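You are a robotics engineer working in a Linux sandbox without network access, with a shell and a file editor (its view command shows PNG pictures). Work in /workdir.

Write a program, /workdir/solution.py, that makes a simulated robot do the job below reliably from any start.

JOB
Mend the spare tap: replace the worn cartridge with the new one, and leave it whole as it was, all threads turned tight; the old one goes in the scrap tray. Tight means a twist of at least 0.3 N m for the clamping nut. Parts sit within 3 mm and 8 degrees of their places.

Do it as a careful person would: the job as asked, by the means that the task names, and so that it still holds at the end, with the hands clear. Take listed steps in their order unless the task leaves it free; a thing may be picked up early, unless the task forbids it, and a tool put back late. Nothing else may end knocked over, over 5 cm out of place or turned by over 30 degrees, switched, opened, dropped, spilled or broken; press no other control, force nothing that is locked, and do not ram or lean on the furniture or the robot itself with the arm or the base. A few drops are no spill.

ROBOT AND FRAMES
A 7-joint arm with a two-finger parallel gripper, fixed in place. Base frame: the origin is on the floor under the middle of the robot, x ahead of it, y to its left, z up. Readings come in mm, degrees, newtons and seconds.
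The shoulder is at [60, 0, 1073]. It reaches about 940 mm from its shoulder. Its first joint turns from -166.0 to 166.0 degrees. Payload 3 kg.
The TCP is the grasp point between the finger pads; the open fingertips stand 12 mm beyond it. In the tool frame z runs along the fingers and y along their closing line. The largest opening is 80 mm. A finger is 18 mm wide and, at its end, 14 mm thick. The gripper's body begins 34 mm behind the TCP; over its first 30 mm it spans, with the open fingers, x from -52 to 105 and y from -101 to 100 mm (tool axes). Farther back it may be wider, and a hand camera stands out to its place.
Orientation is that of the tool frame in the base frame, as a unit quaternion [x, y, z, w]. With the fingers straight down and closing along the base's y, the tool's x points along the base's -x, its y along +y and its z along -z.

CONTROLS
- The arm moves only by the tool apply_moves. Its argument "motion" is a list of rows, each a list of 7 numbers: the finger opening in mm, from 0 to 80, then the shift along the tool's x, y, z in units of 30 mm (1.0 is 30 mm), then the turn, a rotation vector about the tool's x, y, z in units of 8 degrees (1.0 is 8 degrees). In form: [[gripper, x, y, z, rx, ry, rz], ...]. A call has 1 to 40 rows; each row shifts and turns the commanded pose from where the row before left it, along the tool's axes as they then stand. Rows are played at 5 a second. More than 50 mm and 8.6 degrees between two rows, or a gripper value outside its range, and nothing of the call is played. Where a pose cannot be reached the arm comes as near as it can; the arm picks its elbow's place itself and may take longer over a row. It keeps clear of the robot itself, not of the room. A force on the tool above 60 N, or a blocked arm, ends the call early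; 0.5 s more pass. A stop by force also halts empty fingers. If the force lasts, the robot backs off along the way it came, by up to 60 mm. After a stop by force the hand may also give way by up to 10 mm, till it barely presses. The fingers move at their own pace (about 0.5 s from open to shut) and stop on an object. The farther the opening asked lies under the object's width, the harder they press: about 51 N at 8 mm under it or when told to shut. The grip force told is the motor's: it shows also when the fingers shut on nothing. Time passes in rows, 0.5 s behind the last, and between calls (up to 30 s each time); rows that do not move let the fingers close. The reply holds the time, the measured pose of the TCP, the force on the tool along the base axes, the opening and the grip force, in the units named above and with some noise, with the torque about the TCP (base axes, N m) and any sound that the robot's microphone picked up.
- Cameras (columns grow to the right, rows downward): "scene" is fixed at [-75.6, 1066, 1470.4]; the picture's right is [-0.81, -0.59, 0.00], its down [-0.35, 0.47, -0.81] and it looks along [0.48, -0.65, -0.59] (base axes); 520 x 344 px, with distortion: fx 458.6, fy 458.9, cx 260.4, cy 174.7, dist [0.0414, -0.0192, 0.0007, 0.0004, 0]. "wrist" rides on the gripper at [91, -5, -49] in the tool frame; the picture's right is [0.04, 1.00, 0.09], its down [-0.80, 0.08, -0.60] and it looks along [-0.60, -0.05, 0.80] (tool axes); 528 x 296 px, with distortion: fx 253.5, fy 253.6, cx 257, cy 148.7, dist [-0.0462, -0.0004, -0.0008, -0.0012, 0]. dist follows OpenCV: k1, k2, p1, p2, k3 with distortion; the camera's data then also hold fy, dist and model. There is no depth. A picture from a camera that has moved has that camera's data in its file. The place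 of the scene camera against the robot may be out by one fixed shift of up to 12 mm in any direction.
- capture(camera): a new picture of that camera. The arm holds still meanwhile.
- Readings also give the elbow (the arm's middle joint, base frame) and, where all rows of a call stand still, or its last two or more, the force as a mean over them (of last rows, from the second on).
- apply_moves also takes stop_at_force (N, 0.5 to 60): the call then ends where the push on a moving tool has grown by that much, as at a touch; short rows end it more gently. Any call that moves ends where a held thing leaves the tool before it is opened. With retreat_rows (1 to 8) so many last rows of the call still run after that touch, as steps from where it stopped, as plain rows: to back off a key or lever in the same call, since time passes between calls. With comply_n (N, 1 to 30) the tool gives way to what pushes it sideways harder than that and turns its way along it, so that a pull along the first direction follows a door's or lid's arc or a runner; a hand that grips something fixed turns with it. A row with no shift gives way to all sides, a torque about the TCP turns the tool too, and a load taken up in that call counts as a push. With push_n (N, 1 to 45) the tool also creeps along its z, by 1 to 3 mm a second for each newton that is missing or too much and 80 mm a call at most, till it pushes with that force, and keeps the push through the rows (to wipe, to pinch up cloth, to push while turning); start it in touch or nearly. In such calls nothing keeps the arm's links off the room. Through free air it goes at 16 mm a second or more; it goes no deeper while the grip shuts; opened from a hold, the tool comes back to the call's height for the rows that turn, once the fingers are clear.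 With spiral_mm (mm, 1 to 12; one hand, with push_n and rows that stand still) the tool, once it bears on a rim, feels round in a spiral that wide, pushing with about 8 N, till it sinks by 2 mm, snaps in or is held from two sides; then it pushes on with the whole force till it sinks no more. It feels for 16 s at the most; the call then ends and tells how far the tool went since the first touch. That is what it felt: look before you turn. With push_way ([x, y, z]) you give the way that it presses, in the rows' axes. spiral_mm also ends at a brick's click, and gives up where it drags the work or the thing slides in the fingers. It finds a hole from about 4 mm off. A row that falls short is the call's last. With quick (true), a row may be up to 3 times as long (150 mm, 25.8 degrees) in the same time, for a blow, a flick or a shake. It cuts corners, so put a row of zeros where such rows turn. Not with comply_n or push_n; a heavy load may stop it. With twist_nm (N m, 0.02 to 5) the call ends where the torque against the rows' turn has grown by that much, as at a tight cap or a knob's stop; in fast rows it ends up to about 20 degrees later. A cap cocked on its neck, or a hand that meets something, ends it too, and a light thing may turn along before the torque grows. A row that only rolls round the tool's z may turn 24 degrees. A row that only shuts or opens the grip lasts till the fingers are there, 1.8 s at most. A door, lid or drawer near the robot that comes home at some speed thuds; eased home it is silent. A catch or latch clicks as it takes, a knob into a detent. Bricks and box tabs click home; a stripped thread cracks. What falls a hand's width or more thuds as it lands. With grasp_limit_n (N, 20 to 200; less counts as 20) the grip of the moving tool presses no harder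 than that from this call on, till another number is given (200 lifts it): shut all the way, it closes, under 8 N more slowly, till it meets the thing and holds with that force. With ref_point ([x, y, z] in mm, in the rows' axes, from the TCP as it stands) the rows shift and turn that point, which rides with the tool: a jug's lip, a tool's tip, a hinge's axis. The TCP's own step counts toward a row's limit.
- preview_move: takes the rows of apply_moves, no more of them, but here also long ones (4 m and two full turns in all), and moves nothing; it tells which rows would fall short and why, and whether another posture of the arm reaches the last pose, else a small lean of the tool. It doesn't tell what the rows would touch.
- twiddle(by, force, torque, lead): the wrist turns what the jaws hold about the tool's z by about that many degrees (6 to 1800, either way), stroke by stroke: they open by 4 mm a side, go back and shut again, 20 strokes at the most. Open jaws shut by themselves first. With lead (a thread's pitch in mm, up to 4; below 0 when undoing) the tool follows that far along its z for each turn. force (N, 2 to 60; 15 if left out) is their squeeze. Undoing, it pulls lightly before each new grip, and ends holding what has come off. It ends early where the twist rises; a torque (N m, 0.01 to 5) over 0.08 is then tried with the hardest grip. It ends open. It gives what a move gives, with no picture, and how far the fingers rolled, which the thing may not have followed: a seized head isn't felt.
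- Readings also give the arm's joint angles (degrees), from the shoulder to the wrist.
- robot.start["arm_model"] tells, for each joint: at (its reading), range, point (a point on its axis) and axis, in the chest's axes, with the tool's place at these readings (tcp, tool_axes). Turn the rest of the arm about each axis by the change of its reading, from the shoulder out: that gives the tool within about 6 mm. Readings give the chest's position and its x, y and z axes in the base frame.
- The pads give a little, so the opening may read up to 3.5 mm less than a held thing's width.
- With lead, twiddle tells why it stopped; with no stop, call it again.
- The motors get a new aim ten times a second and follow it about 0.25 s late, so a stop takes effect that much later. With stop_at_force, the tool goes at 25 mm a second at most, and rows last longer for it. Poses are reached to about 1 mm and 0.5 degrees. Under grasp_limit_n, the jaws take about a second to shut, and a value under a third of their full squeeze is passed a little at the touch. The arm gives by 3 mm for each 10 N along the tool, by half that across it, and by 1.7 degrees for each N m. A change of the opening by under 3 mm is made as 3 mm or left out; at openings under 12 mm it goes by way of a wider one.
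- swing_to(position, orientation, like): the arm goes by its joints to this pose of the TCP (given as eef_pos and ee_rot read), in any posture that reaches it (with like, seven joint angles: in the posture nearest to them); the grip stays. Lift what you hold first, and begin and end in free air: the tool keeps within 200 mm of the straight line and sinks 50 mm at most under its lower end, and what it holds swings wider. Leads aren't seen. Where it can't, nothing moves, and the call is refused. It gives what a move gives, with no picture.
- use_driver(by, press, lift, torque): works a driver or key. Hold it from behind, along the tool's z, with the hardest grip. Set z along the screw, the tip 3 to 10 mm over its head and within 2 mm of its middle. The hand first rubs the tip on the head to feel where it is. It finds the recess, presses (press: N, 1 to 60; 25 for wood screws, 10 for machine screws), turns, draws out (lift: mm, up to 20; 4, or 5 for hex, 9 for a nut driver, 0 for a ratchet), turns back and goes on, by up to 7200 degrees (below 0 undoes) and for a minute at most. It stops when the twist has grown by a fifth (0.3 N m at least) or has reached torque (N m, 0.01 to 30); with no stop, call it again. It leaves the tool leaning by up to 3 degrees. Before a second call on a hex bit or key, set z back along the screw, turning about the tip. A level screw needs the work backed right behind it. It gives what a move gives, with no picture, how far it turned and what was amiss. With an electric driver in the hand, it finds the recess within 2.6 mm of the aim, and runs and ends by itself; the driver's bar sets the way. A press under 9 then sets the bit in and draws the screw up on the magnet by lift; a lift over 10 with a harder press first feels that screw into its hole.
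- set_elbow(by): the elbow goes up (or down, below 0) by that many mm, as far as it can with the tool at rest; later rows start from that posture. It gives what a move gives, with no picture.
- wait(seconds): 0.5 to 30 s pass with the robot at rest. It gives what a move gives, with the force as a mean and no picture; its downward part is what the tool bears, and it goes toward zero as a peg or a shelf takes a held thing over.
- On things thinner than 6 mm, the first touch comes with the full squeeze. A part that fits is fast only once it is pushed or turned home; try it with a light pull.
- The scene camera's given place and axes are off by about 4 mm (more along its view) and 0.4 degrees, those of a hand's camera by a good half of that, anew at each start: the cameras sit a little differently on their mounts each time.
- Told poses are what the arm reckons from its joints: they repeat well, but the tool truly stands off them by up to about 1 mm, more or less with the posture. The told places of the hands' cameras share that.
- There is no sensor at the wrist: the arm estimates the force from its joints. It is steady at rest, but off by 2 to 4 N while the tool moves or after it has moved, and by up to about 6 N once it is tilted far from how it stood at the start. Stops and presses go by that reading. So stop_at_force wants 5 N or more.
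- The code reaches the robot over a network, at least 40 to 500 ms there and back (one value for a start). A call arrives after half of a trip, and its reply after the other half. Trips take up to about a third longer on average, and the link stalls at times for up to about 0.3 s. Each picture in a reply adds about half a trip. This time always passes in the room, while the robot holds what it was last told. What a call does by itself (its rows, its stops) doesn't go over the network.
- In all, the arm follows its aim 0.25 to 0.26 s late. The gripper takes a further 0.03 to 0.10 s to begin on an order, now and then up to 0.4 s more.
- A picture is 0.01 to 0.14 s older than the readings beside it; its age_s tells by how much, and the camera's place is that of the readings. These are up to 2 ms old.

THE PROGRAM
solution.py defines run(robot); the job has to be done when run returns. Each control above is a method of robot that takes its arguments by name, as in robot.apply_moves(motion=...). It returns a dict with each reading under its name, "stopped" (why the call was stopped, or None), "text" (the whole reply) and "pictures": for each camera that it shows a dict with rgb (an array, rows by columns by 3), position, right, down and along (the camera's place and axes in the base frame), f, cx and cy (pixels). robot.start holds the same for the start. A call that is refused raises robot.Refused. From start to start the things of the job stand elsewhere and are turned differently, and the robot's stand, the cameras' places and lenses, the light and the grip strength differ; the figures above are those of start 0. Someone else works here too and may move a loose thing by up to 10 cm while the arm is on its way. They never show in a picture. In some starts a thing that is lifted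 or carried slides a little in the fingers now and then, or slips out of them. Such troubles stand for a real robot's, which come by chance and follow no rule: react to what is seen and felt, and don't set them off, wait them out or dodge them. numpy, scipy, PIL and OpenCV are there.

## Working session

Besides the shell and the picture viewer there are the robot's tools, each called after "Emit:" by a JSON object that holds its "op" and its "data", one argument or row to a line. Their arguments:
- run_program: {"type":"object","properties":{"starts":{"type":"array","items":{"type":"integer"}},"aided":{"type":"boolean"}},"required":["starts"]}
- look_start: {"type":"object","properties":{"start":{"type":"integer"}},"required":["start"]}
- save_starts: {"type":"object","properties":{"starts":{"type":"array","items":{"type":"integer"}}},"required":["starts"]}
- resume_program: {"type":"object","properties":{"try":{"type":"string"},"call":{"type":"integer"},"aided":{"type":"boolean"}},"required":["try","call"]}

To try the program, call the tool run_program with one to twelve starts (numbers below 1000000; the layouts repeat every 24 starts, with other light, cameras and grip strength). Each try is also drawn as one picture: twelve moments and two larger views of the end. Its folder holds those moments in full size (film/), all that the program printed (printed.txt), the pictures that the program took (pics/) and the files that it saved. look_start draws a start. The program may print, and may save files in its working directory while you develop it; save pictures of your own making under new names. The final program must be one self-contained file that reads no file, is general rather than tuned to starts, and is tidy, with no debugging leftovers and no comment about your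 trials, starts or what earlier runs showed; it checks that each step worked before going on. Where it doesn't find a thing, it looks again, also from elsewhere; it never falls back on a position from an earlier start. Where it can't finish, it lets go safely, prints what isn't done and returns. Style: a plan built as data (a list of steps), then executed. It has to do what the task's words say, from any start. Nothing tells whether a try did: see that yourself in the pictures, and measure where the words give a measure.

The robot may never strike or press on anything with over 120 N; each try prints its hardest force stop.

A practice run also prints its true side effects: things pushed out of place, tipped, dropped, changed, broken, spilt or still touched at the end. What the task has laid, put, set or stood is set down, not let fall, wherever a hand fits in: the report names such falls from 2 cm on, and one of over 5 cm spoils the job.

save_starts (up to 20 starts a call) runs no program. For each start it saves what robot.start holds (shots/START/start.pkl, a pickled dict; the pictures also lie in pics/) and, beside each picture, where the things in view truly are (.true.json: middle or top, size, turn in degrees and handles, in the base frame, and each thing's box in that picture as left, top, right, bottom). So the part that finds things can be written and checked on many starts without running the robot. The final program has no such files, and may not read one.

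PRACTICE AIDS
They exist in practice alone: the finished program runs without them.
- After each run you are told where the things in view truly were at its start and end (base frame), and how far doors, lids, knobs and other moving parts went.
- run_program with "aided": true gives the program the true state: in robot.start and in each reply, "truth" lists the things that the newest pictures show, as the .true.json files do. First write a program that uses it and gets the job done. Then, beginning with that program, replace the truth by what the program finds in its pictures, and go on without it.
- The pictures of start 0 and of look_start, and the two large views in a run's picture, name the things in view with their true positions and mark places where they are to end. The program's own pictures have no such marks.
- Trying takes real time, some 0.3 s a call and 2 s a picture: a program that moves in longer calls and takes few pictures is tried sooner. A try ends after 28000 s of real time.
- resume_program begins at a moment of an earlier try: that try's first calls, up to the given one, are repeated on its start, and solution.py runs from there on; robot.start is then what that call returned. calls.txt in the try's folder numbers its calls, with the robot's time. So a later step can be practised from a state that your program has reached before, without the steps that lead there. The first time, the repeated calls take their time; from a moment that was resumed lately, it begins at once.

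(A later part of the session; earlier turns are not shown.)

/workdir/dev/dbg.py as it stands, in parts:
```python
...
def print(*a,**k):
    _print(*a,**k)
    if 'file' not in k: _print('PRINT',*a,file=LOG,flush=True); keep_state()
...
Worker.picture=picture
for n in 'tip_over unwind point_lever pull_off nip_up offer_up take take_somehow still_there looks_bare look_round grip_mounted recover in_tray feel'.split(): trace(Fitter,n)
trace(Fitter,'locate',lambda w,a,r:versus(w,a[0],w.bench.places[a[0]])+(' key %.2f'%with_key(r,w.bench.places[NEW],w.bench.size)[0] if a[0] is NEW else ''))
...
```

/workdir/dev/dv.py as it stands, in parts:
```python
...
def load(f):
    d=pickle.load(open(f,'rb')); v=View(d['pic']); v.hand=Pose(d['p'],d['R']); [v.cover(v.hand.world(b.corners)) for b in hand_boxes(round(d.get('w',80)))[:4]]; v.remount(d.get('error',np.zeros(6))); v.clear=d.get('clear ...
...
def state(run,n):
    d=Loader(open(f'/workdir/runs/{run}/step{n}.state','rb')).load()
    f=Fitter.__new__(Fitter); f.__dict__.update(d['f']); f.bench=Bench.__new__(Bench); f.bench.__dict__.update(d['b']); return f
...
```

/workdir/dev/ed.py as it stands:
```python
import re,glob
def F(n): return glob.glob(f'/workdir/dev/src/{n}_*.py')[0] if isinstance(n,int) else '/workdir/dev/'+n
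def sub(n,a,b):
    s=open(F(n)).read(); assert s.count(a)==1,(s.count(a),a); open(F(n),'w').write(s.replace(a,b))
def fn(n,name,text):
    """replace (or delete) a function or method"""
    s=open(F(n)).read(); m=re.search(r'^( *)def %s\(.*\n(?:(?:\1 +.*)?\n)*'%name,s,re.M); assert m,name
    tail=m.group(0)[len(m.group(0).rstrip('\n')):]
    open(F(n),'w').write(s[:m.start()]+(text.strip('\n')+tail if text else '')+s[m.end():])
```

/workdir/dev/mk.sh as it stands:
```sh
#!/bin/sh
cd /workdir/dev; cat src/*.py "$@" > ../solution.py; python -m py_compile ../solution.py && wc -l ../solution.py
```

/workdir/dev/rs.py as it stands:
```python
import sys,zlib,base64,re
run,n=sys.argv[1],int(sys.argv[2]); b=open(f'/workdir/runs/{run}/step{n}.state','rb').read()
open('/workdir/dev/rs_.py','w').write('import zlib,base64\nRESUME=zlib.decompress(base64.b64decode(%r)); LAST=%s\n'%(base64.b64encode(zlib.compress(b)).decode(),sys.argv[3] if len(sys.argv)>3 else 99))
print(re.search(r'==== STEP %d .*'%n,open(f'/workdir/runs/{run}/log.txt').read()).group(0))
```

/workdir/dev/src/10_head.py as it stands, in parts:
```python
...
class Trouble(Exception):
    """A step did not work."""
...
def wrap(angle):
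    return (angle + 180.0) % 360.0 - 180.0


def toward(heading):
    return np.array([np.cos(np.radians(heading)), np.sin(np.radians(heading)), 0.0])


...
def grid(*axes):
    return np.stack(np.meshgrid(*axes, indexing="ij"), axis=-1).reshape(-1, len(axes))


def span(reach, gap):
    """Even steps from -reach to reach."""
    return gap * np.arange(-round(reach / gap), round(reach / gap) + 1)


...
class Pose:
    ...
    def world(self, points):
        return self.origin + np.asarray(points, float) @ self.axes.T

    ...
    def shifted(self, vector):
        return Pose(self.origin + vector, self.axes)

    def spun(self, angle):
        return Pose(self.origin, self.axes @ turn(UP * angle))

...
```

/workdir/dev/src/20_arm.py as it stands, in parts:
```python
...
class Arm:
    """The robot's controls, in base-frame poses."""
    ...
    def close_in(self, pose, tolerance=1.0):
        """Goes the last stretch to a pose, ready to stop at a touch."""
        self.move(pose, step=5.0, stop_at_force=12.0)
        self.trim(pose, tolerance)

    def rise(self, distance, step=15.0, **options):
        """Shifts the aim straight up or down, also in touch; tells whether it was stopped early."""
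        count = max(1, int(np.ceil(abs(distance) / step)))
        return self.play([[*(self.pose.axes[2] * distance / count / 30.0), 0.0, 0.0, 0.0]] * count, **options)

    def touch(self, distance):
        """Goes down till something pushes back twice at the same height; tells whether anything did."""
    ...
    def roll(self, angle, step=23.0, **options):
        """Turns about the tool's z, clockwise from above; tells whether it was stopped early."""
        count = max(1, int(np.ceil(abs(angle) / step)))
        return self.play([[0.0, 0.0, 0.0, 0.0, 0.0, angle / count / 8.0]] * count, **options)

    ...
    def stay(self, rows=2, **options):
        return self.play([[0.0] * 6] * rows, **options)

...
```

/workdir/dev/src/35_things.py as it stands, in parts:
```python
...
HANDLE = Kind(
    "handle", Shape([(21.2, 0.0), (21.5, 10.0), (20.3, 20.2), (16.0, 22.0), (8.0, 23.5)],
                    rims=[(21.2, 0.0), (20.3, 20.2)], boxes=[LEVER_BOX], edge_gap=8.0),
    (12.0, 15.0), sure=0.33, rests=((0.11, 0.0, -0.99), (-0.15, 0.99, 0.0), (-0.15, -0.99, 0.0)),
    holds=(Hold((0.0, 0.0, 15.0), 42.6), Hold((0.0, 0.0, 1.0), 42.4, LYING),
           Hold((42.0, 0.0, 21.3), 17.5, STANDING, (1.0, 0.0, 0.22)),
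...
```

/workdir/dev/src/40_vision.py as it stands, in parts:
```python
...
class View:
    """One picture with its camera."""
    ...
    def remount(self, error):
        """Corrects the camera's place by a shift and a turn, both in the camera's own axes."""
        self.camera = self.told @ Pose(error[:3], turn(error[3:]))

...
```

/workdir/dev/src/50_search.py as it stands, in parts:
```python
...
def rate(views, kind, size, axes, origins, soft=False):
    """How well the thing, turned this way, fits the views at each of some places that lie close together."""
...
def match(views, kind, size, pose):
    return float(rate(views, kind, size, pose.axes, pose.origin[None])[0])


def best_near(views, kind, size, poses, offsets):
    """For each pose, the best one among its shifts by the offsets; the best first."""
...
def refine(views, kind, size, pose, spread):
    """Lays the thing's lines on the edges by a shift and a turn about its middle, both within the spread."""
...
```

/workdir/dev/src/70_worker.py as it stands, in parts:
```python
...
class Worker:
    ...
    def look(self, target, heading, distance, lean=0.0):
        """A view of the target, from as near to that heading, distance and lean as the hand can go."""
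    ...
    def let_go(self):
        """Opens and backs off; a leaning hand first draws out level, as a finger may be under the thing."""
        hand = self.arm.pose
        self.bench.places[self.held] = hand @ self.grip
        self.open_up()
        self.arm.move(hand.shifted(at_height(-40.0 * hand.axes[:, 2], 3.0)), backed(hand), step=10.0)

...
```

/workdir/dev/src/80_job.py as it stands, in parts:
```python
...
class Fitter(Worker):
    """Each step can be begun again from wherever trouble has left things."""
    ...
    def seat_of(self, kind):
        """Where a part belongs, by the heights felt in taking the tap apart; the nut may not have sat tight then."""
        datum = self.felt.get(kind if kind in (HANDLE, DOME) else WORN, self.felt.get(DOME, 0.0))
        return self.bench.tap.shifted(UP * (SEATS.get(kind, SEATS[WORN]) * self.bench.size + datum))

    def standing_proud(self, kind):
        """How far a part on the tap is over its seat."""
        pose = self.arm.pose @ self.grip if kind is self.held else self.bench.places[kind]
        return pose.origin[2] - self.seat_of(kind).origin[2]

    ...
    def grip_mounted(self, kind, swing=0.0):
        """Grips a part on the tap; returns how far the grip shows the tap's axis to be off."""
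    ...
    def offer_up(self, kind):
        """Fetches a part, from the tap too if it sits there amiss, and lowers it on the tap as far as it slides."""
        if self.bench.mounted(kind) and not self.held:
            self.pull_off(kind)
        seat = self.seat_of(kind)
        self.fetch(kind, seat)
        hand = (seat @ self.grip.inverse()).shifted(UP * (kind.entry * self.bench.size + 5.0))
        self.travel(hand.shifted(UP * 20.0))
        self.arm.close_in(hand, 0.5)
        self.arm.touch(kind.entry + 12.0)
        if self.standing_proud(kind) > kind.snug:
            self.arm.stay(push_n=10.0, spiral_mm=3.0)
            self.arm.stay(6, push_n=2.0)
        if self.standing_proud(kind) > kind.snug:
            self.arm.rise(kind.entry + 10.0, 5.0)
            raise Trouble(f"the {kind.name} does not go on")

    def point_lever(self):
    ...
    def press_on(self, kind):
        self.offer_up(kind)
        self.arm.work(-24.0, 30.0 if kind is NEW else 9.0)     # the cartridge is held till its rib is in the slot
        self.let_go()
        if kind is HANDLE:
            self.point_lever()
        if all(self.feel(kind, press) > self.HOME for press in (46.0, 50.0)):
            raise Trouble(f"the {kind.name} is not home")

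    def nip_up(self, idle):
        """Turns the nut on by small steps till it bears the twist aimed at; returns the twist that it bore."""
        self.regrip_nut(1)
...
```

```bash
cd /workdir/dev; cp clean_040.py ../solution.py; S='s/ t[0-9]+ \[/ [/; s/ q-?[0-9]+ j.* l/ l/; s/ w [0-9.]+ [0-9]+//; s/stopped in//; s/ +/ /g; s/cpu.*//; s/moti=//'; grep -h -e "< find_axis" -e "< fit_board" ../runs/041_*/log.txt | sed -E "$S" | cut -c1-110 | sed -n '2,3p;5,6p'; awk '/STEP 9/,/> feel/' ../runs/041_start24113/log.txt | grep -E "< locate|> take|stop=7|proud|spir|twis|PRINT|point_l" | sed -E "$S" | uniq | cut -c1-110; echo; awk '/STEP 6/,/PRINT press/' ../runs/041_start24088/log.txt | tail -42 | grep -E "< locate|stop=7|proud|spir|heard|feel|PRINT" | sed -E "$S" | uniq | cut -c1-110;  awk '/STEP 6/,/STEP 7/' ../runs/041_start24088/log.txt | grep "< locate" | sed -E "$S"; echo; for d in ../runs/03[138]_* ../runs/041_*; do awk '/> point_lever/,/> feel/' $d/log.txt | grep -B2 twis | grep '#' | sed -E 's/.* h(-?[0-9]+) q.*Tz ([-0-9.]+) w [0-9.]+ [0-9]+/h\1 \2/' | cut -c1-30 | tr '\n' ' '; echo -n "|"; done
```

```text
< fit_board None [600. 446.6 746.1] h170.4 t0 TRUE-est [-0. -0.6 -1.3] yaw -0.4 tilt 0 size 1.004 cam [ 0.6 0.
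< find_axis None TRUE-est [ 0. -0.5 -1.7] yaw -0.4 tilt 0 
< fit_board None [550.8 274.2 739.8] h171.0 t0 TRUE-est [ 0.2 -0.2 0.3] yaw 0.0 tilt 0 size 1.026 cam [-4. -0.
< find_axis None TRUE-est [-0.1 0.9 -0.1] yaw 0.0 tilt 0 
< locate TRUE-est [-0.4 0. 0.3] yaw -0.4 tilt 0 
> take handle G([441.9 317.6 755.2] h175.4 t180 f175 room 17) G([441.9 317.6 755.2] h125.4 t180 f125 room 14)
 #372 14 stop=7.0 [551.5, 273.6, 895.1] h171 l0 F [4, -2, -2] Tz 0.0 row 7: force
 #373 10 stop=7.0 [551.4, 273.7, 895.2] h171 l0 F [3, -1, -1] Tz -0.08 row 4: force
 proud 13.5
 #374 2 push=10.0 spir=3.0 [552.0, 273.4, 894.7] h171 l1 F [1, -3, 5] Tz -0.11 the tool went since the first t
 proud 13.0
PRINT press the handle on: the handle does not go on
 proud 36.0
 #382 20 stop=7.0 [441.2, 318.0, 754.5] h186 l0 F [2, -2, -3] Tz 0.11 row 17: force
 #383 8 stop=7.0 [441.0, 317.5, 754.5] h186 l0 F [2, -3, -2] Tz 0.12 row 3: force
< locate TRUE-est [ 0.4 -0.1 0.3] yaw -0.9 tilt 0 
> take handle G([439.7 317.9 755.2] h141.9 t180 f142 room 13) G([439.7 317.9 755.2] h-148.1 t180 f212 room 16)
 #414 14 stop=7.0 [552.0, 273.5, 883.6] h191 l0 F [2, 0, 1] Tz 0.14 row 12: force
 #415 5 stop=7.0 [552.1, 273.5, 883.6] h191 l0 F [2, 0, 1] Tz 0.1 row 4: force
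 proud 1.4
> point_lever
 #428 12 twis=0.4 [550.0, 273.4, 883.8] h-3 l0 F [-1, 0, -1] Tz 0.01

> feel new cartridge 46.00
 #226 26 stop=7.0 [600.1, 446.3, 907.6] h171 l0 F [-3, 0, 0] Tz 0.05 row 19: force
 #227 11 stop=7.0 [600.0, 446.2, 907.6] h171 l0 F [-2, 0, 0] Tz 0.01 row 4: force
< feel 7.60 
> feel new cartridge 50.00
 #240 26 stop=7.0 [600.0, 446.5, 904.6] h171 l0 F [-1, -1, 0] Tz 0.05 row 20: force
 #241 9 stop=7.0 [599.9, 446.5, 904.6] h171 l0 F [-2, 0, 0] Tz 0.0 row 4: force
< feel 7.00 
PRINT press the new cartridge in: the new cartridge is not home
< locate TRUE-est [ 0.9 -0.2 -1.3] yaw -0.3 tilt 0 key 1.12 
< locate TRUE-est [ 0.5 -0.3 -1.4] yaw 0.3 tilt 0 key 1.02 
< locate TRUE-est [ 0.6 -0.7 -1.3] yaw -0.7 tilt 0 key 0.90 

||||h33 0.24 h33 0.17 stopped in row 4: the |h8 0.21 h10 0.25 |h40 0.03 h43 -0.03 ||h46 0.01 h48 0.08 |h13 -0.11 h17 -0.16 ||||h-10 0.04 h-13 0.1 |h-9 -0.11 h-3 0.01 |
```

```bash
cd /workdir/dev; grep -h "spir" ../runs/0{25,31,38,41}_*/log.txt | sed -E 's/.* t([0-9]+) .* w [0-9.]+ [0-9]+/\1/' | cut -c1-230; S='s/ t[0-9]+ \[/ [/; s/ h-?[0-9]+ q-?[0-9]+ j.* l/ l/; s/Tz.* w [0-9.]+ [0-9]+//; s/ +/ /g; s/moti=//; s/,//g'; awk '/#2(0[89]|1[0-9]|2[0-1]|3[4-7]) /' ../runs/041_start24088/log.txt | sed -E "$S" | cut -c1-70
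cat > p_.py <<'EOF'
from dv import *
f=state('041_start24113',9); tap,size=f.bench.tap,f.bench.size
fs=sorted(glob.glob('/workdir/runs/040_start24113/pics/*_wrist.json'))[-6:-4]; V=[]
for j in fs:
    d=json.load(open(j)); d['rgb']=cv2.imread(j[:-4]+'png')[:,:,::-1]; v=View(d); v.remount(f.camera_error); V.append(v)
poses=[f.seat_of(HANDLE).spun(a) for a in span(12.,1.)]
p=best_near(V,HANDLE,size,poses,grid([0.],[0.],span(2.,1.)))[0]; q=refine(V,HANDLE,size,p,[.5,.5,1,.5,.5,3]); print(wrap(p.heading-tap.heading),wrap(q.heading-tap.heading),match(V,HANDLE,size,q))
print([round(rate(V,HANDLE,size,s.axes,s.origin+grid([0.],[0.],span(2.,1.)),True).max(),2).item() for s in poses[::2]])
EOF
python p_.py
```

```text
482 the tool went since the first touch: [-0.5, -0.1, -2.2] stopped in row 2: it sank and bears again, or is held from two sides
601 the tool went since the first touch: [-0.9, -0.9, 0.2] stopped in row 2: it sank and bears again, or is held from two sides
681 the tool went since the first touch: [0.5, -1.5, 0.1] stopped in row 2: it sank and bears again, or is held from two sides
750 the tool went since the first touch: [-0.5, 0.4, -8.4] stopped in row 2: it sank and bears again, or is held from two sides
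418 the tool went since the first touch: [0.7, -1.6, -2.2] stopped in row 2: it sank and bears again, or is held from two sides
363 the tool went since the first touch: [0.0, -0.5, -17.0] stopped in row 2: it sank and bears again, or is held from two sides
694 the tool went since the first touch: [-0.1, -0.4, 0.3] stopped in row 2: it sank and bears again, or is held from two sides
896 the tool went since the first touch: [0.1, -0.3, -12.0] stopped in row 2: it sank and bears again, or is held from two sides
890 the tool went since the first touch: [1.6, -1.8, -14.3] heard: snap stopped in row 2: it sank and bears again, or is held from two sides
766 the tool went since the first touch: [0.6, -0.3, -0.4] stopped in row 2: it sank and bears again, or is held from two sides
 #208 4 stop=12.0 [599.1 446.9 905.4] l0 F [-1 2 -1] 
 #209 1 [600.5 446.8 905.4] l1 F [-1 1 -1] 
 #210 1 [600.4 446.9 905.0] l0 F [-1 0 0] 
 #211 1 [599.5 446.3 905.1] l0 F [-1 1 -1] 
 #212 1 [599.8 446.5 905.2] l0 F [-2 1 0] 
 #213 21 stop=7.0 [600.0 446.6 886.6] l1 F [-1 -1 1] stopped in row 13
 #214 12 stop=7.0 [600.0 446.6 886.6] l1 F [-1 -2 0] stopped in row 4:
 #215 1 [600.0 446.6 886.6] l1 F [-2 -3 6] 
 #216 1 [600.0 446.6 886.6] l1 F [-4 -4 12] 
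 #217 1 [600.2 446.6 885.7] l1 F [-4 -2 16] 
 #218 1 [600.5 446.6 882.8] l1 F [-1 -2 17] 
 #219 1 [600.5 446.6 882.5] l1 F [-3 -4 22] 
 #220 1 [600.6 446.6 882.4] l1 F [-4 -4 28] 
 #221 1 [600.5 446.7 882.3] l1 F [-3 -5 32] 
 #234 1 [600.4 445.7 905.5] l0 F [-1 -2 36] 
 #235 1 [601.1 445.5 904.9] l0 F [-1 -4 41] 
 #236 1 [601.2 445.6 904.6] l1 F [-2 -5 46] 
 #237 3 [601.1 445.6 904.7] l0 F [-1 0 3] 
-4.999999999999972 -5.481248872349084 0.41851228786141875
[0.2, 0.23, 0.27, 0.34, 0.34, 0.27, 0.21, 0.18, 0.18, 0.19, 0.19, 0.19, 0.19]
```

```bash
cd /workdir/dev; cat > p_.py <<'EOF'
from ed import *
sub(80,'''        self.arm.close_in(hand, 0.5)
        self.arm.touch(kind.entry + 12.0)
        if self.standing_proud(kind) > kind.snug:
            self.arm.stay(push_n=10.0, spiral_mm=3.0)
            self.arm.stay(6, push_n=2.0)
        if self.standing_proud(kind) > kind.snug:
            self.arm.rise(kind.entry + 10.0, 5.0)
            raise Trouble(f"the {kind.name} does not go on")
''','''        for aside in [np.zeros(3)] + [1.2 * toward(heading) for heading in (0.0, 180.0, 90.0, 270.0)]:
            self.arm.close_in(hand.shifted(aside), 0.5)
            self.arm.touch(kind.entry + 12.0)
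            if self.standing_proud(kind) > kind.snug and not aside.any():
                self.arm.stay(push_n=10.0, spiral_mm=3.0)
                self.arm.stay(6, push_n=2.0)
            if self.standing_proud(kind) <= kind.snug:
                return
            self.arm.rise(hand.origin[2] + 4.0 - self.arm.height, 5.0)
        raise Trouble(f"the {kind.name} does not go on")
''')
fn(80,'point_lever','''
    def lever_astray(self):
        """Looks by how much the lever points past the tap's front."""
        tap, size = self.bench.tap, self.bench.size
        views = [self.look(tap.world([45.0, 0.0, 148.0]), tap.heading + swing, 190.0) for swing in (-50.0, 50.0)]
        poses = [self.seat_of(HANDLE).spun(angle) for angle in span(12.0, 1.0)]
        pose = best_near(views, HANDLE, size, poses, grid([0.0], [0.0], span(2.0, 1.0)))[0]
        return wrap(refine(views, HANDLE, size, pose, [0.5, 0.5, 1.0, 0.5, 0.5, 3.0]).heading - tap.heading)

    def point_lever(self):
        """Turns the lever to the tap's front, within the loose handle's play on the stem."""
        for _ in range(3):
            astray = self.lever_astray()
            if abs(astray) < 2.0:
                break
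            self.grip_mounted(HANDLE, 180.0)
            self.arm.roll(astray, 0.5, twist_nm=0.4)
            self.let_go()
''')
sub(80,'''            raise Trouble(f"the {kind.name} is not home")
''','''            raise Trouble(f"the {kind.name} is not home")
        if kind is HANDLE and abs(self.lever_astray()) > 4.5:
            raise Trouble("the lever does not point to the front")
''')
sub('dbg.py','unwind point_lever','unwind lever_astray clings point_lever')
EOF
python p_.py
cat > x7.py <<'EOF'

# drill: axis estimate spoilt by 1.6 mm, handle turned by 5 degrees
_fetch=Fitter.fetch
def _f(self,kind,seat):
    _fetch(self,kind,seat); self.grip=self.grip.spun(5.0).shifted(self.arm.pose.axes.T@[1.3,0,0])
Fitter.fetch=_f
EOF
python rs.py 041_start24113 9; ./mk.sh dbg.py rs_.py x7.py
```

```text
==== STEP 9 press the handle on call 346
1626 ../solution.py
```

Emit:
{"op": "resume_program", "data": {
  "try": "041_start24113",
  "call": 346,
  "aided": true
}}

```text
start 24113: the program ran to its end; ended at 831 s after 67 calls; force stops 0; side effects: none; picture: runs/042_start24113/film.png
truly, at the start (base frame, mm): new cartridge middle [577.0, 178.0, 771.0], turned 55.0 degrees; dome cover middle [551.0, 274.0, 852.0], turned -99.0 degrees; mixer handle middle [515.0, 279.0, 885.0], turned -99.0 degrees; scrap tray top [380.0, 205.0, 744.0], turned -19.0 degrees; scrap tray middle [380.0, 205.0, 751.0], turned -19.0 degrees
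truly, at the end (base frame, mm): dome cover middle [551.0, 274.0, 852.0], turned -97.0 degrees; mixer handle middle [515.0, 280.0, 885.0], turned -99.0 degrees; worn cartridge middle [376.0, 205.0, 775.0], turned -99.0 degrees; scrap tray top [380.0, 205.0, 744.0], turned -19.0 degrees; spare tap leaflet middle [756.0, 185.0, 873.0], turned -97.0 degrees; scrap tray middle [380.0, 205.0, 751.0], turned -19.0 degrees; dish soap bar middle [558.0, 8.0, 751.0], turned -44.0 degrees
truly, parts that move: green mailer left inner wall turns from 90 (shut) to 0 (open) degrees: 0 at the start, 0 to 0 on the way, 0 at the end; green mailer left wall top turns from 90 (shut) to 0 (open) degrees: 0 at the start, 0 to 0 on the way, 0 at the end; green mailer left outer wall turns from 90 (shut) to 0 (open) degrees: 0 at the start, 0 to 0 on the way, 0 at the end; green mailer left front ear turns from 90 (shut) to 0 (open) degrees: -0 at the start, -0 to -0 on the way, -0 at the end; green mailer left back ear turns from 90 (shut) to 0 (open) degrees: 0 at the start, 0 to 0 on the way, 0 at the end; green mailer left lid wing turns from 90 (shut) to 0 (open) degrees: 0 at the start, 0 to 0 on the way, 0 at the end; green mailer back wall turns from 90 (shut) to 0 (open) degrees: -0 at the start, -0 to -0 on the way, -0 at the end; green mailer lid turns from 90 (shut) to 0 (open) degrees: -0 at the start, -0 to -0 on the way, -0 at the end
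the tap is mended
```

```bash
cd /workdir/dev; S='s/ t[0-9]+ \[/ [/; s/ q-?[0-9]+ j.* l/ l/; s/ w [0-9.]+ [0-9]+//; s/stopped in//; s/ +/ /g; s/cpu.*//; s/moti=//'; grep -E "< locate|< cling|< lever|proud|spir|twis|PRINT|< feel|heard" ../runs/042_*/log.txt | sed -E "$S" | uniq | cut -c1-100
```

```text
< locate TRUE-est [-0.3 0. 0.3] yaw -0.2 tilt 0 
< clings False 
 proud 14.2
 #376 2 push=10.0 spir=3.0 [551.9, 273.2, 883.1] h166 l1 F [3, -1, 2] Tz 0.07 the tool went since th
 proud 1.1
< lever_astray -0.71 
 #394 1 [550.9, 273.2, 903.5] h171 l0 F [-4, -5, 32] Tz 0.06 heard: snap
< feel 0.20 
< lever_astray -0.86 
< locate TRUE-est [-0.1 0.4 1.9] yaw -89.7 tilt 0 
PRINT the tap is mended
```

```bash
cd /workdir/dev; cat >> x7.py <<'EOF'
_stay=Arm.stay
Arm.stay=lambda self,rows=2,**k: None if k else _stay(self,rows)
EOF
python rs.py 041_start24113 9 9; ./mk.sh dbg.py rs_.py x7.py
```

```text
==== STEP 9 press the handle on call 346
1628 ../solution.py
```

Emit:
{"op": "resume_program", "data": {
  "try": "041_start24113",
  "call": 346,
  "aided": true
}}

```text
start 24113: the program ran to its end; ended at 829 s after 66 calls; force stops 0; side effects: none; picture: runs/043_start24113/film.png
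truly, at the start (base frame, mm): new cartridge middle [577.0, 178.0, 771.0], turned 55.0 degrees; dome cover middle [551.0, 274.0, 852.0], turned -99.0 degrees; mixer handle middle [515.0, 279.0, 885.0], turned -99.0 degrees; scrap tray top [380.0, 205.0, 744.0], turned -19.0 degrees; scrap tray middle [380.0, 205.0, 751.0], turned -19.0 degrees
truly, at the end (base frame, mm): dome cover middle [551.0, 274.0, 852.0], turned -97.0 degrees; mixer handle middle [515.0, 279.0, 885.0], turned -99.0 degrees; worn cartridge middle [376.0, 205.0, 775.0], turned -99.0 degrees; scrap tray top [380.0, 205.0, 744.0], turned -19.0 degrees; scrap tray middle [380.0, 205.0, 751.0], turned -19.0 degrees; spare tap leaflet middle [756.0, 185.0, 873.0], turned -97.0 degrees; dish soap bar middle [558.0, 8.0, 751.0], turned -44.0 degrees
truly, parts that move: green mailer left inner wall turns from 90 (shut) to 0 (open) degrees: 0 at the start, 0 to 0 on the way, 0 at the end; green mailer left wall top turns from 90 (shut) to 0 (open) degrees: 0 at the start, 0 to 0 on the way, 0 at the end
the tap is mended
```

```bash
cd /workdir/dev; S='s/ t[0-9]+ \[/ [/; s/ q-?[0-9]+ j.* l/ l/; s/ w [0-9.]+ [0-9]+//; s/stopped in//; s/ +/ /g; s/cpu.*//; s/moti=//'; grep -E "stop=7|< lever|proud|twis|PRINT|< feel|heard" ../runs/043_*/log.txt | sed -E "$S" | uniq | cut -c1-60 | head -30; ./mk.sh; awk 'length>120{print FNR": "length}' ../solution.py; cp ../solution.py clean_044.py
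```

```text
 #372 14 stop=7.0 [549.6, 273.2, 897.6] h166 l0 F [2, -2, -1
 #373 11 stop=7.0 [551.8, 272.8, 889.0] h166 l1 F [7, 2, -4]
 #374 7 stop=7.0 [551.7, 272.7, 883.7] h166 l0 F [6, -2, -2]
 #375 4 stop=7.0 [551.7, 272.8, 883.6] h167 l0 F [7, -2, -1]
 proud 1.3
< lever_astray -4.92 
 #388 10 twis=0.4 [551.0, 273.2, 883.6] h-4 l0 F [3, -3, -1]
< lever_astray 0.55 
 #396 19 stop=7.0 [551.2, 272.8, 904.6] h171 l0 F [1, -1, 0]
 #397 6 stop=7.0 [551.2, 272.8, 904.6] h171 l0 F [1, -2, 1] 
 #402 1 [550.8, 272.8, 903.5] h171 l0 F [-6, -4, 32] Tz 0.03
< feel -0.10 
< lever_astray 0.12 
PRINT the tap is mended
1512 ../solution.py
```

```bash
cd /workdir/dev; sed -i 's/spun(5.0)/spun(0.0)/; s/\[1.3,0,0\]/[0,1.3,0]/' x7.py; ./mk.sh dbg.py rs_.py x7.py
```

```text
1628 ../solution.py
```

Emit:
{"op": "resume_program", "data": {
  "try": "041_start24113",
  "call": 346,
  "aided": true
}}

```text
start 24113: the program ran to its end; ended at 940 s after 137 calls; force stops 1, the hardest at 60 N; side effects: none; picture: runs/044_start24113/film.png
truly, at the start (base frame, mm): new cartridge middle [577.0, 178.0, 771.0], turned 55.0 degrees; dome cover middle [551.0, 274.0, 852.0], turned -99.0 degrees; mixer handle middle [515.0, 279.0, 885.0], turned -99.0 degrees; scrap tray top [380.0, 205.0, 744.0], turned -19.0 degrees; scrap tray middle [380.0, 205.0, 751.0], turned -19.0 degrees
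truly, at the end (base frame, mm): dome cover middle [551.0, 274.0, 852.0], turned -97.0 degrees; mixer handle middle [515.0, 279.0, 885.0], turned -98.0 degrees; worn cartridge middle [376.0, 205.0, 775.0], turned -99.0 degrees; scrap tray top [380.0, 205.0, 744.0], turned -19.0 degrees; scrap tray middle [380.0, 205.0, 751.0], turned -19.0 degrees; spare tap leaflet middle [756.0, 185.0, 873.0], turned -97.0 degrees; dish soap bar middle [558.0, 8.0, 751.0], turned -44.0 degrees
truly, parts that move: green mailer left inner wall turns from 90 (shut) to 0 (open) degrees: 0 at the start, 0 to 0 on the way, 0 at the end; green mailer left wall top turns from 90 (shut) to 0 (open) degrees: 0 at the start, 0 to 0 on the way, 0 at the end
press the handle on: the handle does not go on
the tap is mended
```

```bash
cd /workdir/dev; cp clean_044.py ../solution.py; S='s/ t[0-9]+ \[/ [/; s/ q-?[0-9]+ j.* l/ l/; s/ +/ /g; s/cpu.*//; s/moti=//'; grep -B1 -E "proud" ../runs/044_*/log.txt | sed -E "$S" | uniq | grep -v '^--' | cut -c1-42 | paste - - | head -20; sed -n '/^class Fitter/,/def tap_guesses/p' ../solution.py | head -3; grep -n -i -E "open\(|pickle|truth|debug|start [0-9]" ../solution.py
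```

```text
 #376 11 stop=7.0 [553.1, 272.3, 895.4] h1	 proud 13.9
 #380 11 stop=7.0 [553.9, 272.8, 894.7] h1	 proud 13.2
 #388 12 stop=7.0 [550.9, 273.1, 896.7] h1	 proud 15.2
 #392 11 stop=7.0 [551.2, 273.5, 896.6] h1	 proud 15.1
 #405 11 stop=7.0 [551.6, 272.1, 896.7] h1	 proud 15.2
 #407 3 [551.0, 271.9, 905.5] h171 l0 F [2	 proud 24.0
 #446 4 stop=7.0 [552.5, 273.5, 883.8] h19	 proud 0.9
class Fitter(Worker):
    """Each step can be begun again from wherever trouble has left things."""
```

```bash
cd /workdir/dev; S='s/ t[0-9]+ \[/ [/; s/ q-?[0-9]+ j.* l/ l/; s/ +/ /g; s/cpu.*//; s/moti=//'; grep -v "stop=" ../runs/044_*/log.txt | grep -B4 -A2 "stopped" | sed -E "$S" | cut -c1-150
```

```text
 #358 38 [442.4, 318.6, 819.9] h176 l0 F [3, 0, 0] Tz -0.06 w 59.5 0
> still_there handle
< still_there True 
 #361 1 [441.8, 317.2, 755.0] h176 l0 F [2, -1, -2] Tz 0.12 w 59.5 0
 #362 3 [442.3, 317.0, 755.3] h176 limit at 60 N (the readings are from after the stop); the c
 #363 3 [442.2, 316.9, 755.3] h176 l0 F [4, -1, -2] Tz -0.03 w 58.9 0
 #364 8 [442.1, 317.0, 820.4] h176 l0 F [3, -1, -2] Tz 0.05 w 58.9 0
```

```bash
cd /workdir/dev; grep "#362 " ../runs/044_*/log.txt | cut -c1-260; grep -h "limit at" ../runs/0{2[1-9],3,4}*/log.txt | sed -E 's/.*moti=([0-9]+).* w ([0-9.]+) .*limit at ([0-9]+) N.*/rows \1 w \2 \3N/' | tr '\n' ';'; cmp ../solution.py clean_044.py && echo clean
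```

```text
    #362 moti=3 t741 [442.3, 317.0, 755.3] h176 q-93 j2 l0 F [1, -2, 3] Tz 0.0 w 42.9 40 stopped in row 1: the force on the tool passed its limit at 60 N (the readings are from after the stop); the c
rows 1 w 39.1 65N;rows 20 w 43.7 60N;rows 3 w 42.9 60N;clean
```

Emit:
{"op": "run_program", "data": {
  "starts": [48000,48026,48052,48078,48103,48129,48155,48181,48208,48233]
}}

```text
start 48000: the program ran to its end; ended at 837 s after 407 calls; force stops 0; side effects: none; picture: runs/045_start48000/film.png
truly, at the start (base frame, mm): new cartridge middle [334.0, 485.0, 766.0], turned -143.0 degrees; dome cover middle [472.0, 559.0, 842.0], turned -86.0 degrees; mixer handle middle [438.0, 557.0, 873.0], turned -86.0 degrees; scrap tray top [502.0, 383.0, 741.0], turned -84.0 degrees; scrap tray middle [502.0, 383.0, 748.0], turned -84.0 degrees; green mailer left inner wall middle [351.0, 175.0, 739.0], turned to 0.0 degrees (shut 90.0, open 0.0); green mailer left wall top middle [358.0, 142.0, 739.0], turned to 0.0 degrees (shut 90.0, open 0.0); dish soap bar middle [547.0, 211.0, 748.0], turned -35.0 degrees; green mailer left outer wall middle [366.0, 108.0, 739.0], turned to 0.0 degrees (shut 90.0, open 0.0); green mailer left back ear middle [457.0, 121.0, 739.0], turned to 0.0 degrees (shut 90.0, open 0.0)
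truly, at the end (base frame, mm): dome cover middle [472.0, 559.0, 842.0], turned -84.0 degrees; mixer handle middle [439.0, 555.0, 873.0], turned -83.0 degrees; worn cartridge middle [501.0, 384.0, 770.0], turned -86.0 degrees; scrap tray top [503.0, 384.0, 741.0], turned -84.0 degrees; spare tap leaflet middle [666.0, 531.0, 870.0], turned -82.0 degrees; scrap tray middle [503.0, 384.0, 748.0], turned -84.0 degrees
truly, parts that move: green mailer left inner wall turns from 90 (shut) to 0 (open) degrees: 0 at the start, 0 to 0 on the way, 0 at the end; green mailer left wall top turns from 90 (shut) to 0 (open) degrees: 0 at the start, 0 to 0 on the way, 0 at the end; green mailer left outer wall turns from 90 (shut) to 0 (open) degrees: 0 at the start, 0 to 0 on the way, 0 at the end; green mailer left back ear turns from 90 (shut) to 0 (open) degrees: 0 at the start, 0 to 0 on the way, 0 at the end; green mailer left front ear turns from 90 (shut) to 0 (open) degrees: -0 at the start, -0 to -0 on the way, -0 at the end; green mailer left lid wing turns from 90 (shut) to 0 (open) degrees: 0 at the start, 0 to 0 on the way, 0 at the end; green mailer back wall turns from 90 (shut) to 0 (open) degrees: -0 at the start, -0 to -0 on the way, -0 at the end; green mailer lid turns from 90 (shut) to 0 (open) degrees: -0 at the start, -0 to -0 on the way, -0 at the end
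the nut bore a twist of 0.62 N m
the tap is mended

start 48026: the program ran to its end; ended at 756 s after 361 calls; force stops 0; side effects: none; picture: runs/045_start48026/film.png
truly, at the start (base frame, mm): new cartridge middle [453.0, 511.0, 780.0], turned -139.0 degrees; dome cover middle [411.0, 647.0, 861.0], turned -60.0 degrees; mixer handle middle [380.0, 629.0, 894.0], turned -60.0 degrees; scrap tray top [291.0, 571.0, 753.0], turned -133.0 degrees; scrap tray middle [291.0, 571.0, 760.0], turned -133.0 degrees
truly, at the end (base frame, mm): dome cover middle [411.0, 647.0, 861.0], turned -60.0 degrees; mixer handle middle [380.0, 629.0, 894.0], turned -60.0 degrees; worn cartridge middle [290.0, 572.0, 784.0], turned -60.0 degrees; scrap tray top [291.0, 571.0, 753.0], turned -133.0 degrees; spare tap leaflet middle [582.0, 724.0, 882.0], turned -65.0 degrees; scrap tray middle [291.0, 571.0, 760.0], turned -133.0 degrees; dish soap bar middle [608.0, 439.0, 760.0], turned 4.0 degrees; green mailer left inner wall middle [609.0, 369.0, 751.0], turned to 0.0 degrees (shut 90.0, open 0.0)
truly, parts that move: green mailer left front ear turns from 90 (shut) to 0 (open) degrees: -0 at the start, -0 to -0 on the way, -0 at the end; green mailer left inner wall turns from 90 (shut) to 0 (open) degrees: 0 at the start, 0 to 0 on the way, 0 at the end; green mailer left wall top turns from 90 (shut) to 0 (open) degrees: 0 at the start, 0 to 0 on the way, 0 at the end; green mailer left outer wall turns from 90 (shut) to 0 (open) degrees: 0 at the start, 0 to 0 on the way, 0 at the end; green mailer front wall turns from 90 (shut) to 0 (open) degrees: 0 at the start, 0 to 0 on the way, 0 at the end; green mailer left back ear turns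 from 90 (shut) to 0 (open) degrees: 0 at the start, 0 to 0 on the way, 0 at the end; green mailer back wall turns from 90 (shut) to 0 (open) degrees: -0 at the start, -0 to -0 on the way, -0 at the end; green mailer left lid wing turns from 90 (shut) to 0 (open) degrees: 0 at the start, 0 to 0 on the way, 0 at the end
the nut bore a twist of 0.66 N m
the tap is mended

start 48052: the program ran to its end; ended at 903 s after 439 calls; force stops 0; side effects: none; picture: runs/045_start48052/film.png
truly, at the start (base frame, mm): new cartridge middle [339.0, 416.0, 764.0], turned -33.0 degrees; dome cover middle [498.0, 493.0, 843.0], turned -91.0 degrees; mixer handle middle [464.0, 494.0, 875.0], turned -91.0 degrees; scrap tray top [416.0, 296.0, 738.0], turned -34.0 degrees; green mailer left outer wall middle [420.0, 63.0, 736.0], turned to 0.0 degrees (shut 90.0, open 0.0); green mailer left wall top middle [429.0, 96.0, 736.0], turned to 0.0 degrees (shut 90.0, open 0.0); green mailer left front ear middle [330.0, 80.0, 736.0], turned to -0.0 degrees (shut 90.0, open 0.0); green mailer left inner wall middle [439.0, 129.0, 736.0], turned to 0.0 degrees (shut 90.0, open 0.0); green mailer left back ear middle [506.0, 30.0, 736.0], turned to 0.0 degrees (shut 90.0, open 0.0); green mailer middle [383.0, -67.0, 736.0], turned -106.0 degrees; green mailer front wall middle [294.0, -42.0, 736.0], turned to 0.0 degrees (shut 90.0, open 0.0)
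truly, at the end (base frame, mm): dome cover middle [498.0, 493.0, 843.0], turned -91.0 degrees; mixer handle middle [464.0, 493.0, 875.0], turned -90.0 degrees; worn cartridge middle [415.0, 296.0, 768.0], turned -91.0 degrees; scrap tray top [416.0, 296.0, 738.0], turned -34.0 degrees; spare tap leaflet middle [749.0, 474.0, 867.0], turned -81.0 degrees; scrap tray middle [416.0, 296.0, 745.0], turned -34.0 degrees
truly, parts that move: green mailer left outer wall turns from 90 (shut) to 0 (open) degrees: 0 at the start, 0 to 0 on the way, 0 at the end; green mailer left wall top turns from 90 (shut) to 0 (open) degrees: 0 at the start, 0 to 0 on the way, 0 at the end; green mailer left front ear turns from 90 (shut) to 0 (open) degrees: -0 at the start, -0 to -0 on the way, -0 at the end; green mailer left inner wall turns from 90 (shut) to 0 (open) degrees: 0 at the start, 0 to 0 on the way, 0 at the end; green mailer left back ear turns from 90 (shut) to 0 (open) degrees: 0 at the start, 0 to 0 on the way, 0 at the end; green mailer front wall turns from 90 (shut) to 0 (open) degrees: 0 at the start, 0 to 0 on the way, 0 at the end; green mailer left lid wing turns from 90 (shut) to 0 (open) degrees: 0 at the start, 0 to 0 on the way, 0 at the end; green mailer back wall turns from 90 (shut) to 0 (open) degrees: -0 at the start, -0 to -0 on the way, -0 at the end
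the nut bore a twist of 0.63 N m
press the handle on: the handle does not go on
the tap is mended

start 48078: the program ran to its end; ended at 943 s after 421 calls; force stops 0; side effects: none; picture: runs/045_start48078/film.png
truly, at the start (base frame, mm): new cartridge middle [409.0, 406.0, 766.0], turned 54.0 degrees; dome cover middle [490.0, 447.0, 846.0], turned -90.0 degrees; mixer handle middle [455.0, 447.0, 880.0], turned -90.0 degrees; scrap tray top [366.0, 239.0, 739.0], turned -18.0 degrees; scrap tray middle [366.0, 239.0, 746.0], turned -18.0 degrees; green mailer left inner wall middle [327.0, 60.0, 737.0], turned to 0.0 degrees (shut 90.0, open 0.0)
truly, at the end (base frame, mm): dome cover middle [490.0, 447.0, 846.0], turned -91.0 degrees; mixer handle middle [455.0, 446.0, 880.0], turned -89.0 degrees; worn cartridge middle [367.0, 241.0, 770.0], turned -84.0 degrees; scrap tray top [368.0, 241.0, 739.0], turned -18.0 degrees; spare tap leaflet middle [730.0, 404.0, 868.0], turned -92.0 degrees; scrap tray middle [368.0, 241.0, 746.0], turned -18.0 degrees; dish soap bar middle [573.0, 155.0, 747.0], turned -58.0 degrees
truly, parts that move: green mailer left inner wall turns from 90 (shut) to 0 (open) degrees: 0 at the start, 0 to 0 on the way, 0 at the end; green mailer left wall top turns from 90 (shut) to 0 (open) degrees: 0 at the start, 0 to 0 on the way, 0 at the end; green mailer left back ear turns from 90 (shut) to 0 (open) degrees: 0 at the start, 0 to 0 on the way, 0 at the end; green mailer left outer wall turns from 90 (shut) to 0 (open) degrees: 0 at the start, 0 to 0 on the way, 0 at the end; green mailer left lid wing turns from 90 (shut) to 0 (open) degrees: 0 at the start, 0 to 0 on the way, 0 at the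 end; green mailer left front ear turns from 90 (shut) to 0 (open) degrees: -0 at the start, -0 to -0 on the way, -0 at the end; green mailer lid turns from 90 (shut) to 0 (open) degrees: -0 at the start, -0 to -0 on the way, -0 at the end; green mailer back wall turns from 90 (shut) to 0 (open) degrees: -0 at the start, -0 to -0 on the way, -0 at the end
the nut bore a twist of 0.72 N m
the tap is mended

start 48103: the program ran to its end; ended at 773 s after 389 calls; force stops 0; side effects: none; picture: runs/045_start48103/film.png
truly, at the start (base frame, mm): new cartridge middle [346.0, 599.0, 774.0], turned 51.0 degrees; dome cover middle [474.0, 571.0, 856.0], turned -82.0 degrees; mixer handle middle [438.0, 565.0, 890.0], turned -82.0 degrees; scrap tray top [417.0, 339.0, 747.0], turned -42.0 degrees; scrap tray middle [417.0, 339.0, 754.0], turned -42.0 degrees
truly, at the end (base frame, mm): dome cover middle [474.0, 571.0, 856.0], turned -82.0 degrees; mixer handle middle [438.0, 565.0, 890.0], turned -81.0 degrees; worn cartridge middle [416.0, 338.0, 778.0], turned -81.0 degrees; scrap tray top [417.0, 339.0, 747.0], turned -42.0 degrees; spare tap leaflet middle [709.0, 591.0, 876.0], turned -81.0 degrees; scrap tray middle [417.0, 339.0, 754.0], turned -42.0 degrees; green mailer left inner wall middle [487.0, 235.0, 745.0], turned to 0.0 degrees (shut 90.0, open 0.0)
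truly, parts that move: green mailer left inner wall turns from 90 (shut) to 0 (open) degrees: 0 at the start, 0 to 0 on the way, 0 at the end; green mailer left wall top turns from 90 (shut) to 0 (open) degrees: 0 at the start, 0 to 0 on the way, 0 at the end; green mailer left front ear turns from 90 (shut) to 0 (open) degrees: -0 at the start, -0 to -0 on the way, -0 at the end; green mailer left outer wall turns from 90 (shut) to 0 (open) degrees: 0 at the start, 0 to 0 on the way, 0 at the end; green mailer left back ear turns from 90 (shut) to 0 (open) degrees: 0 at the start, 0 to 0 on the way, 0 at the end; green mailer front wall turns from 90 (shut) to 0 (open) degrees: 0 at the start, 0 to 0 on the way, 0 at the end; green mailer left lid wing turns from 90 (shut) to 0 (open) degrees: 0 at the start, 0 to 0 on the way, 0 at the end; green mailer back wall turns from 90 (shut) to 0 (open) degrees: -0 at the start, -0 to -0 on the way, -0 at the end
the nut bore a twist of 0.67 N m
the tap is mended

start 48129: the program ran to its end; ended at 876 s after 410 calls; force stops 0; side effects: none; picture: runs/045_start48129/film.png
truly, at the start (base frame, mm): 
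truly, at the end (base frame, mm): 
the nut bore a twist of 0.73 N m
the tap is mended

start 48155: the program ran to its end; ended at 905 s after 402 calls; force stops 0; side effects: none; picture: runs/045_start48155/film.png
truly, at the start (base frame, mm): new cartridge middle [658.0, -118.0, 769.0], turned -79.0 degrees; dome cover middle [734.0, -47.0, 845.0], turned -135.0 degrees; mixer handle middle [709.0, -23.0, 877.0], turned -135.0 degrees; scrap tray top [595.0, 25.0, 741.0], turned -47.0 degrees; scrap tray middle [595.0, 25.0, 748.0], turned -47.0 degrees
truly, at the end (base frame, mm): dome cover middle [734.0, -47.0, 845.0], turned -134.0 degrees; mixer handle middle [709.0, -23.0, 877.0], turned -135.0 degrees; worn cartridge middle [593.0, 27.0, 771.0], turned -135.0 degrees; scrap tray top [595.0, 25.0, 741.0], turned -47.0 degrees; spare tap leaflet middle [845.0, -200.0, 870.0], turned -139.0 degrees; scrap tray middle [595.0, 25.0, 748.0], turned -47.0 degrees
truly, parts that move: green mailer left inner wall turns from 90 (shut) to 0 (open) degrees: 0 at the start, 0 to 0 on the way, 0 at the end; green mailer left wall top turns from 90 (shut) to 0 (open) degrees: 0 at the start, 0 to 0 on the way, 0 at the end; green mailer left outer wall turns from 90 (shut) to 0 (open) degrees: 0 at the start, 0 to 0 on the way, 0 at the end; green mailer left front ear turns from 90 (shut) to 0 (open) degrees: -0 at the start, -0 to -0 on the way, -0 at the end; green mailer left back ear turns from 90 (shut) to 0 (open) degrees: 0 at the start, 0 to 0 on the way, 0 at the end; green mailer left lid wing turns from 90 (shut) to 0 (open) degrees: 0 at the start, 0 to 0 on the way, 0 at the end; green mailer back wall turns from 90 (shut) to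 0 (open) degrees: -0 at the start, -0 to -0 on the way, -0 at the end; green mailer front wall turns from 90 (shut) to 0 (open) degrees: 0 at the start, 0 to 0 on the way, 0 at the end
the nut bore a twist of 0.61 N m
the tap is mended

start 48181: the program ran to its end; ended at 802 s after 396 calls; force stops 0; side effects: none; picture: runs/045_start48181/film.png
truly, at the start (base frame, mm): new cartridge middle [376.0, 307.0, 773.0], turned 147.0 degrees; dome cover middle [493.0, 521.0, 851.0], turned -82.0 degrees; mixer handle middle [459.0, 516.0, 884.0], turned -82.0 degrees; scrap tray top [489.0, 361.0, 747.0], turned 44.0 degrees; green mailer left inner wall middle [453.0, 151.0, 745.0], turned to 0.0 degrees (shut 90.0, open 0.0); green mailer left wall top middle [458.0, 117.0, 745.0], turned to 0.0 degrees (shut 90.0, open 0.0); green mailer left outer wall middle [462.0, 82.0, 745.0], turned to 0.0 degrees (shut 90.0, open 0.0); green mailer left front ear middle [372.0, 63.0, 745.0], turned to -0.0 degrees (shut 90.0, open 0.0); dish soap bar middle [572.0, 245.0, 754.0], turned -46.0 degrees; green mailer left back ear middle [554.0, 87.0, 745.0], turned to 0.0 degrees (shut 90.0, open 0.0); scrap tray middle [489.0, 361.0, 754.0], turned 44.0 degrees; green mailer middle [480.0, -51.0, 745.0], turned -83.0 degrees; green mailer front wall middle [388.0, -64.0, 745.0], turned to 0.0 degrees (shut 90.0, open 0.0); green mailer left lid wing middle [649.0, 87.0, 745.0], turned to 0.0 degrees (shut 90.0, open 0.0); green mailer back wall middle [572.0, -39.0, 745.0], turned to -0.0 degrees (shut 90.0, open 0.0)
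truly, at the end (base frame, mm): dome cover middle [493.0, 521.0, 851.0], turned -82.0 degrees; mixer handle middle [459.0, 516.0, 884.0], turned -82.0 degrees; worn cartridge middle [486.0, 362.0, 777.0], turned -82.0 degrees; scrap tray top [490.0, 362.0, 747.0], turned 44.0 degrees; spare tap leaflet middle [726.0, 506.0, 876.0], turned -84.0 degrees; scrap tray middle [490.0, 362.0, 754.0], turned 44.0 degrees; dish soap bar middle [572.0, 245.0, 754.0], turned -46.0 degrees
truly, parts that move: green mailer left inner wall turns from 90 (shut) to 0 (open) degrees: 0 at the start, 0 to 0 on the way, 0 at the end; green mailer left wall top turns from 90 (shut) to 0 (open) degrees: 0 at the start, 0 to 0 on the way, 0 at the end; green mailer left outer wall turns from 90 (shut) to 0 (open) degrees: 0 at the start, 0 to 0 on the way, 0 at the end; green mailer left front ear turns from 90 (shut) to 0 (open) degrees: -0 at the start, -0 to -0 on the way, -0 at the end; green mailer left back ear turns from 90 (shut) to 0 (open) degrees: 0 at the start, 0 to 0 on the way, 0 at the end; green mailer front wall turns from 90 (shut) to 0 (open) degrees: 0 at the start, 0 to 0 on the way, 0 at the end; green mailer left lid wing turns from 90 (shut) to 0 (open) degrees: 0 at the start, 0 to 0 on the way, 0 at the end; green mailer back wall turns from 90 (shut) to 0 (open) degrees: -0 at the start, -0 to -0 on the way, -0 at the end
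the nut bore a twist of 0.66 N m
the tap is mended

start 48208: the program ran to its end; ended at 916 s after 429 calls; force stops 0; side effects: none; picture: runs/045_start48208/film.png
truly, at the start (base frame, mm): new cartridge middle [453.0, 522.0, 775.0], turned -118.0 degrees; dome cover middle [600.0, 446.0, 854.0], turned -100.0 degrees; mixer handle middle [565.0, 452.0, 887.0], turned -100.0 degrees; scrap tray top [444.0, 259.0, 749.0], turned -137.0 degrees
truly, at the end (base frame, mm): dome cover middle [600.0, 446.0, 854.0], turned -99.0 degrees; mixer handle middle [565.0, 449.0, 887.0], turned -95.0 degrees; worn cartridge middle [443.0, 261.0, 779.0], turned -100.0 degrees; scrap tray top [445.0, 259.0, 749.0], turned -137.0 degrees; spare tap leaflet middle [755.0, 362.0, 878.0], turned -98.0 degrees; scrap tray middle [445.0, 259.0, 755.0], turned -137.0 degrees
truly, parts that move: green mailer left inner wall turns from 90 (shut) to 0 (open) degrees: 0 at the start, 0 to 0 on the way, 0 at the end; green mailer left wall top turns from 90 (shut) to 0 (open) degrees: 0 at the start, 0 to 0 on the way, 0 at the end; green mailer left outer wall turns from 90 (shut) to 0 (open) degrees: 0 at the start, 0 to 0 on the way, 0 at the end; green mailer left front ear turns from 90 (shut) to 0 (open) degrees: -0 at the start, -0 to -0 on the way, -0 at the end; green mailer left back ear turns from 90 (shut) to 0 (open) degrees: 0 at the start, 0 to 0 on the way, 0 at the end; green mailer left lid wing turns from 90 (shut) to 0 (open) degrees: 0 at the start, 0 to 0 on the way, 0 at the end; green mailer back wall turns from 90 (shut) to 0 (open) degrees: -0 at the start, -0 to -0 on the way, -0 at the end; green mailer front wall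 turns from 90 (shut) to 0 (open) degrees: 0 at the start, 0 to 0 on the way, 0 at the end
looking for the nut
the nut bore a twist of 0.63 N m
the tap is mended

start 48233: the program ran to its end; ended at 916 s after 390 calls; force stops 0; side effects: none; picture: runs/045_start48233/film.png
truly, at the start (base frame, mm): new cartridge middle [577.0, 178.0, 771.0], turned 55.0 degrees; dome cover middle [551.0, 274.0, 852.0], turned -99.0 degrees; mixer handle middle [515.0, 279.0, 885.0], turned -99.0 degrees; scrap tray top [380.0, 205.0, 744.0], turned -19.0 degrees
truly, at the end (base frame, mm): dome cover middle [551.0, 274.0, 852.0], turned -99.0 degrees; mixer handle middle [515.0, 279.0, 885.0], turned -98.0 degrees; worn cartridge middle [380.0, 205.0, 775.0], turned -99.0 degrees; scrap tray top [383.0, 206.0, 744.0], turned -19.0 degrees; spare tap leaflet middle [756.0, 185.0, 873.0], turned -97.0 degrees; scrap tray middle [383.0, 206.0, 751.0], turned -19.0 degrees; dish soap bar middle [558.0, 8.0, 751.0], turned -44.0 degrees
truly, parts that move: green mailer left inner wall turns from 90 (shut) to 0 (open) degrees: 0 at the start, 0 to 0 on the way, 0 at the end; green mailer left wall top turns from 90 (shut) to 0 (open) degrees: 0 at the start, 0 to 0 on the way, 0 at the end; green mailer left outer wall turns from 90 (shut) to 0 (open) degrees: 0 at the start, 0 to 0 on the way, 0 at the end; green mailer left front ear turns from 90 (shut) to 0 (open) degrees: -0 at the start, -0 to -0 on the way, -0 at the end; green mailer left back ear turns from 90 (shut) to 0 (open) degrees: 0 at the start, 0 to 0 on the way, 0 at the end; green mailer left lid wing turns from 90 (shut) to 0 (open) degrees: 0 at the start, 0 to 0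 on the way, 0 at the end; green mailer back wall turns from 90 (shut) to 0 (open) degrees: -0 at the start, -0 to -0 on the way, -0 at the end; green mailer lid turns from 90 (shut) to 0 (open) degrees: -0 at the start, -0 to -0 on the way, -0 at the end
the nut bore a twist of 0.71 N m
the tap is mended
```

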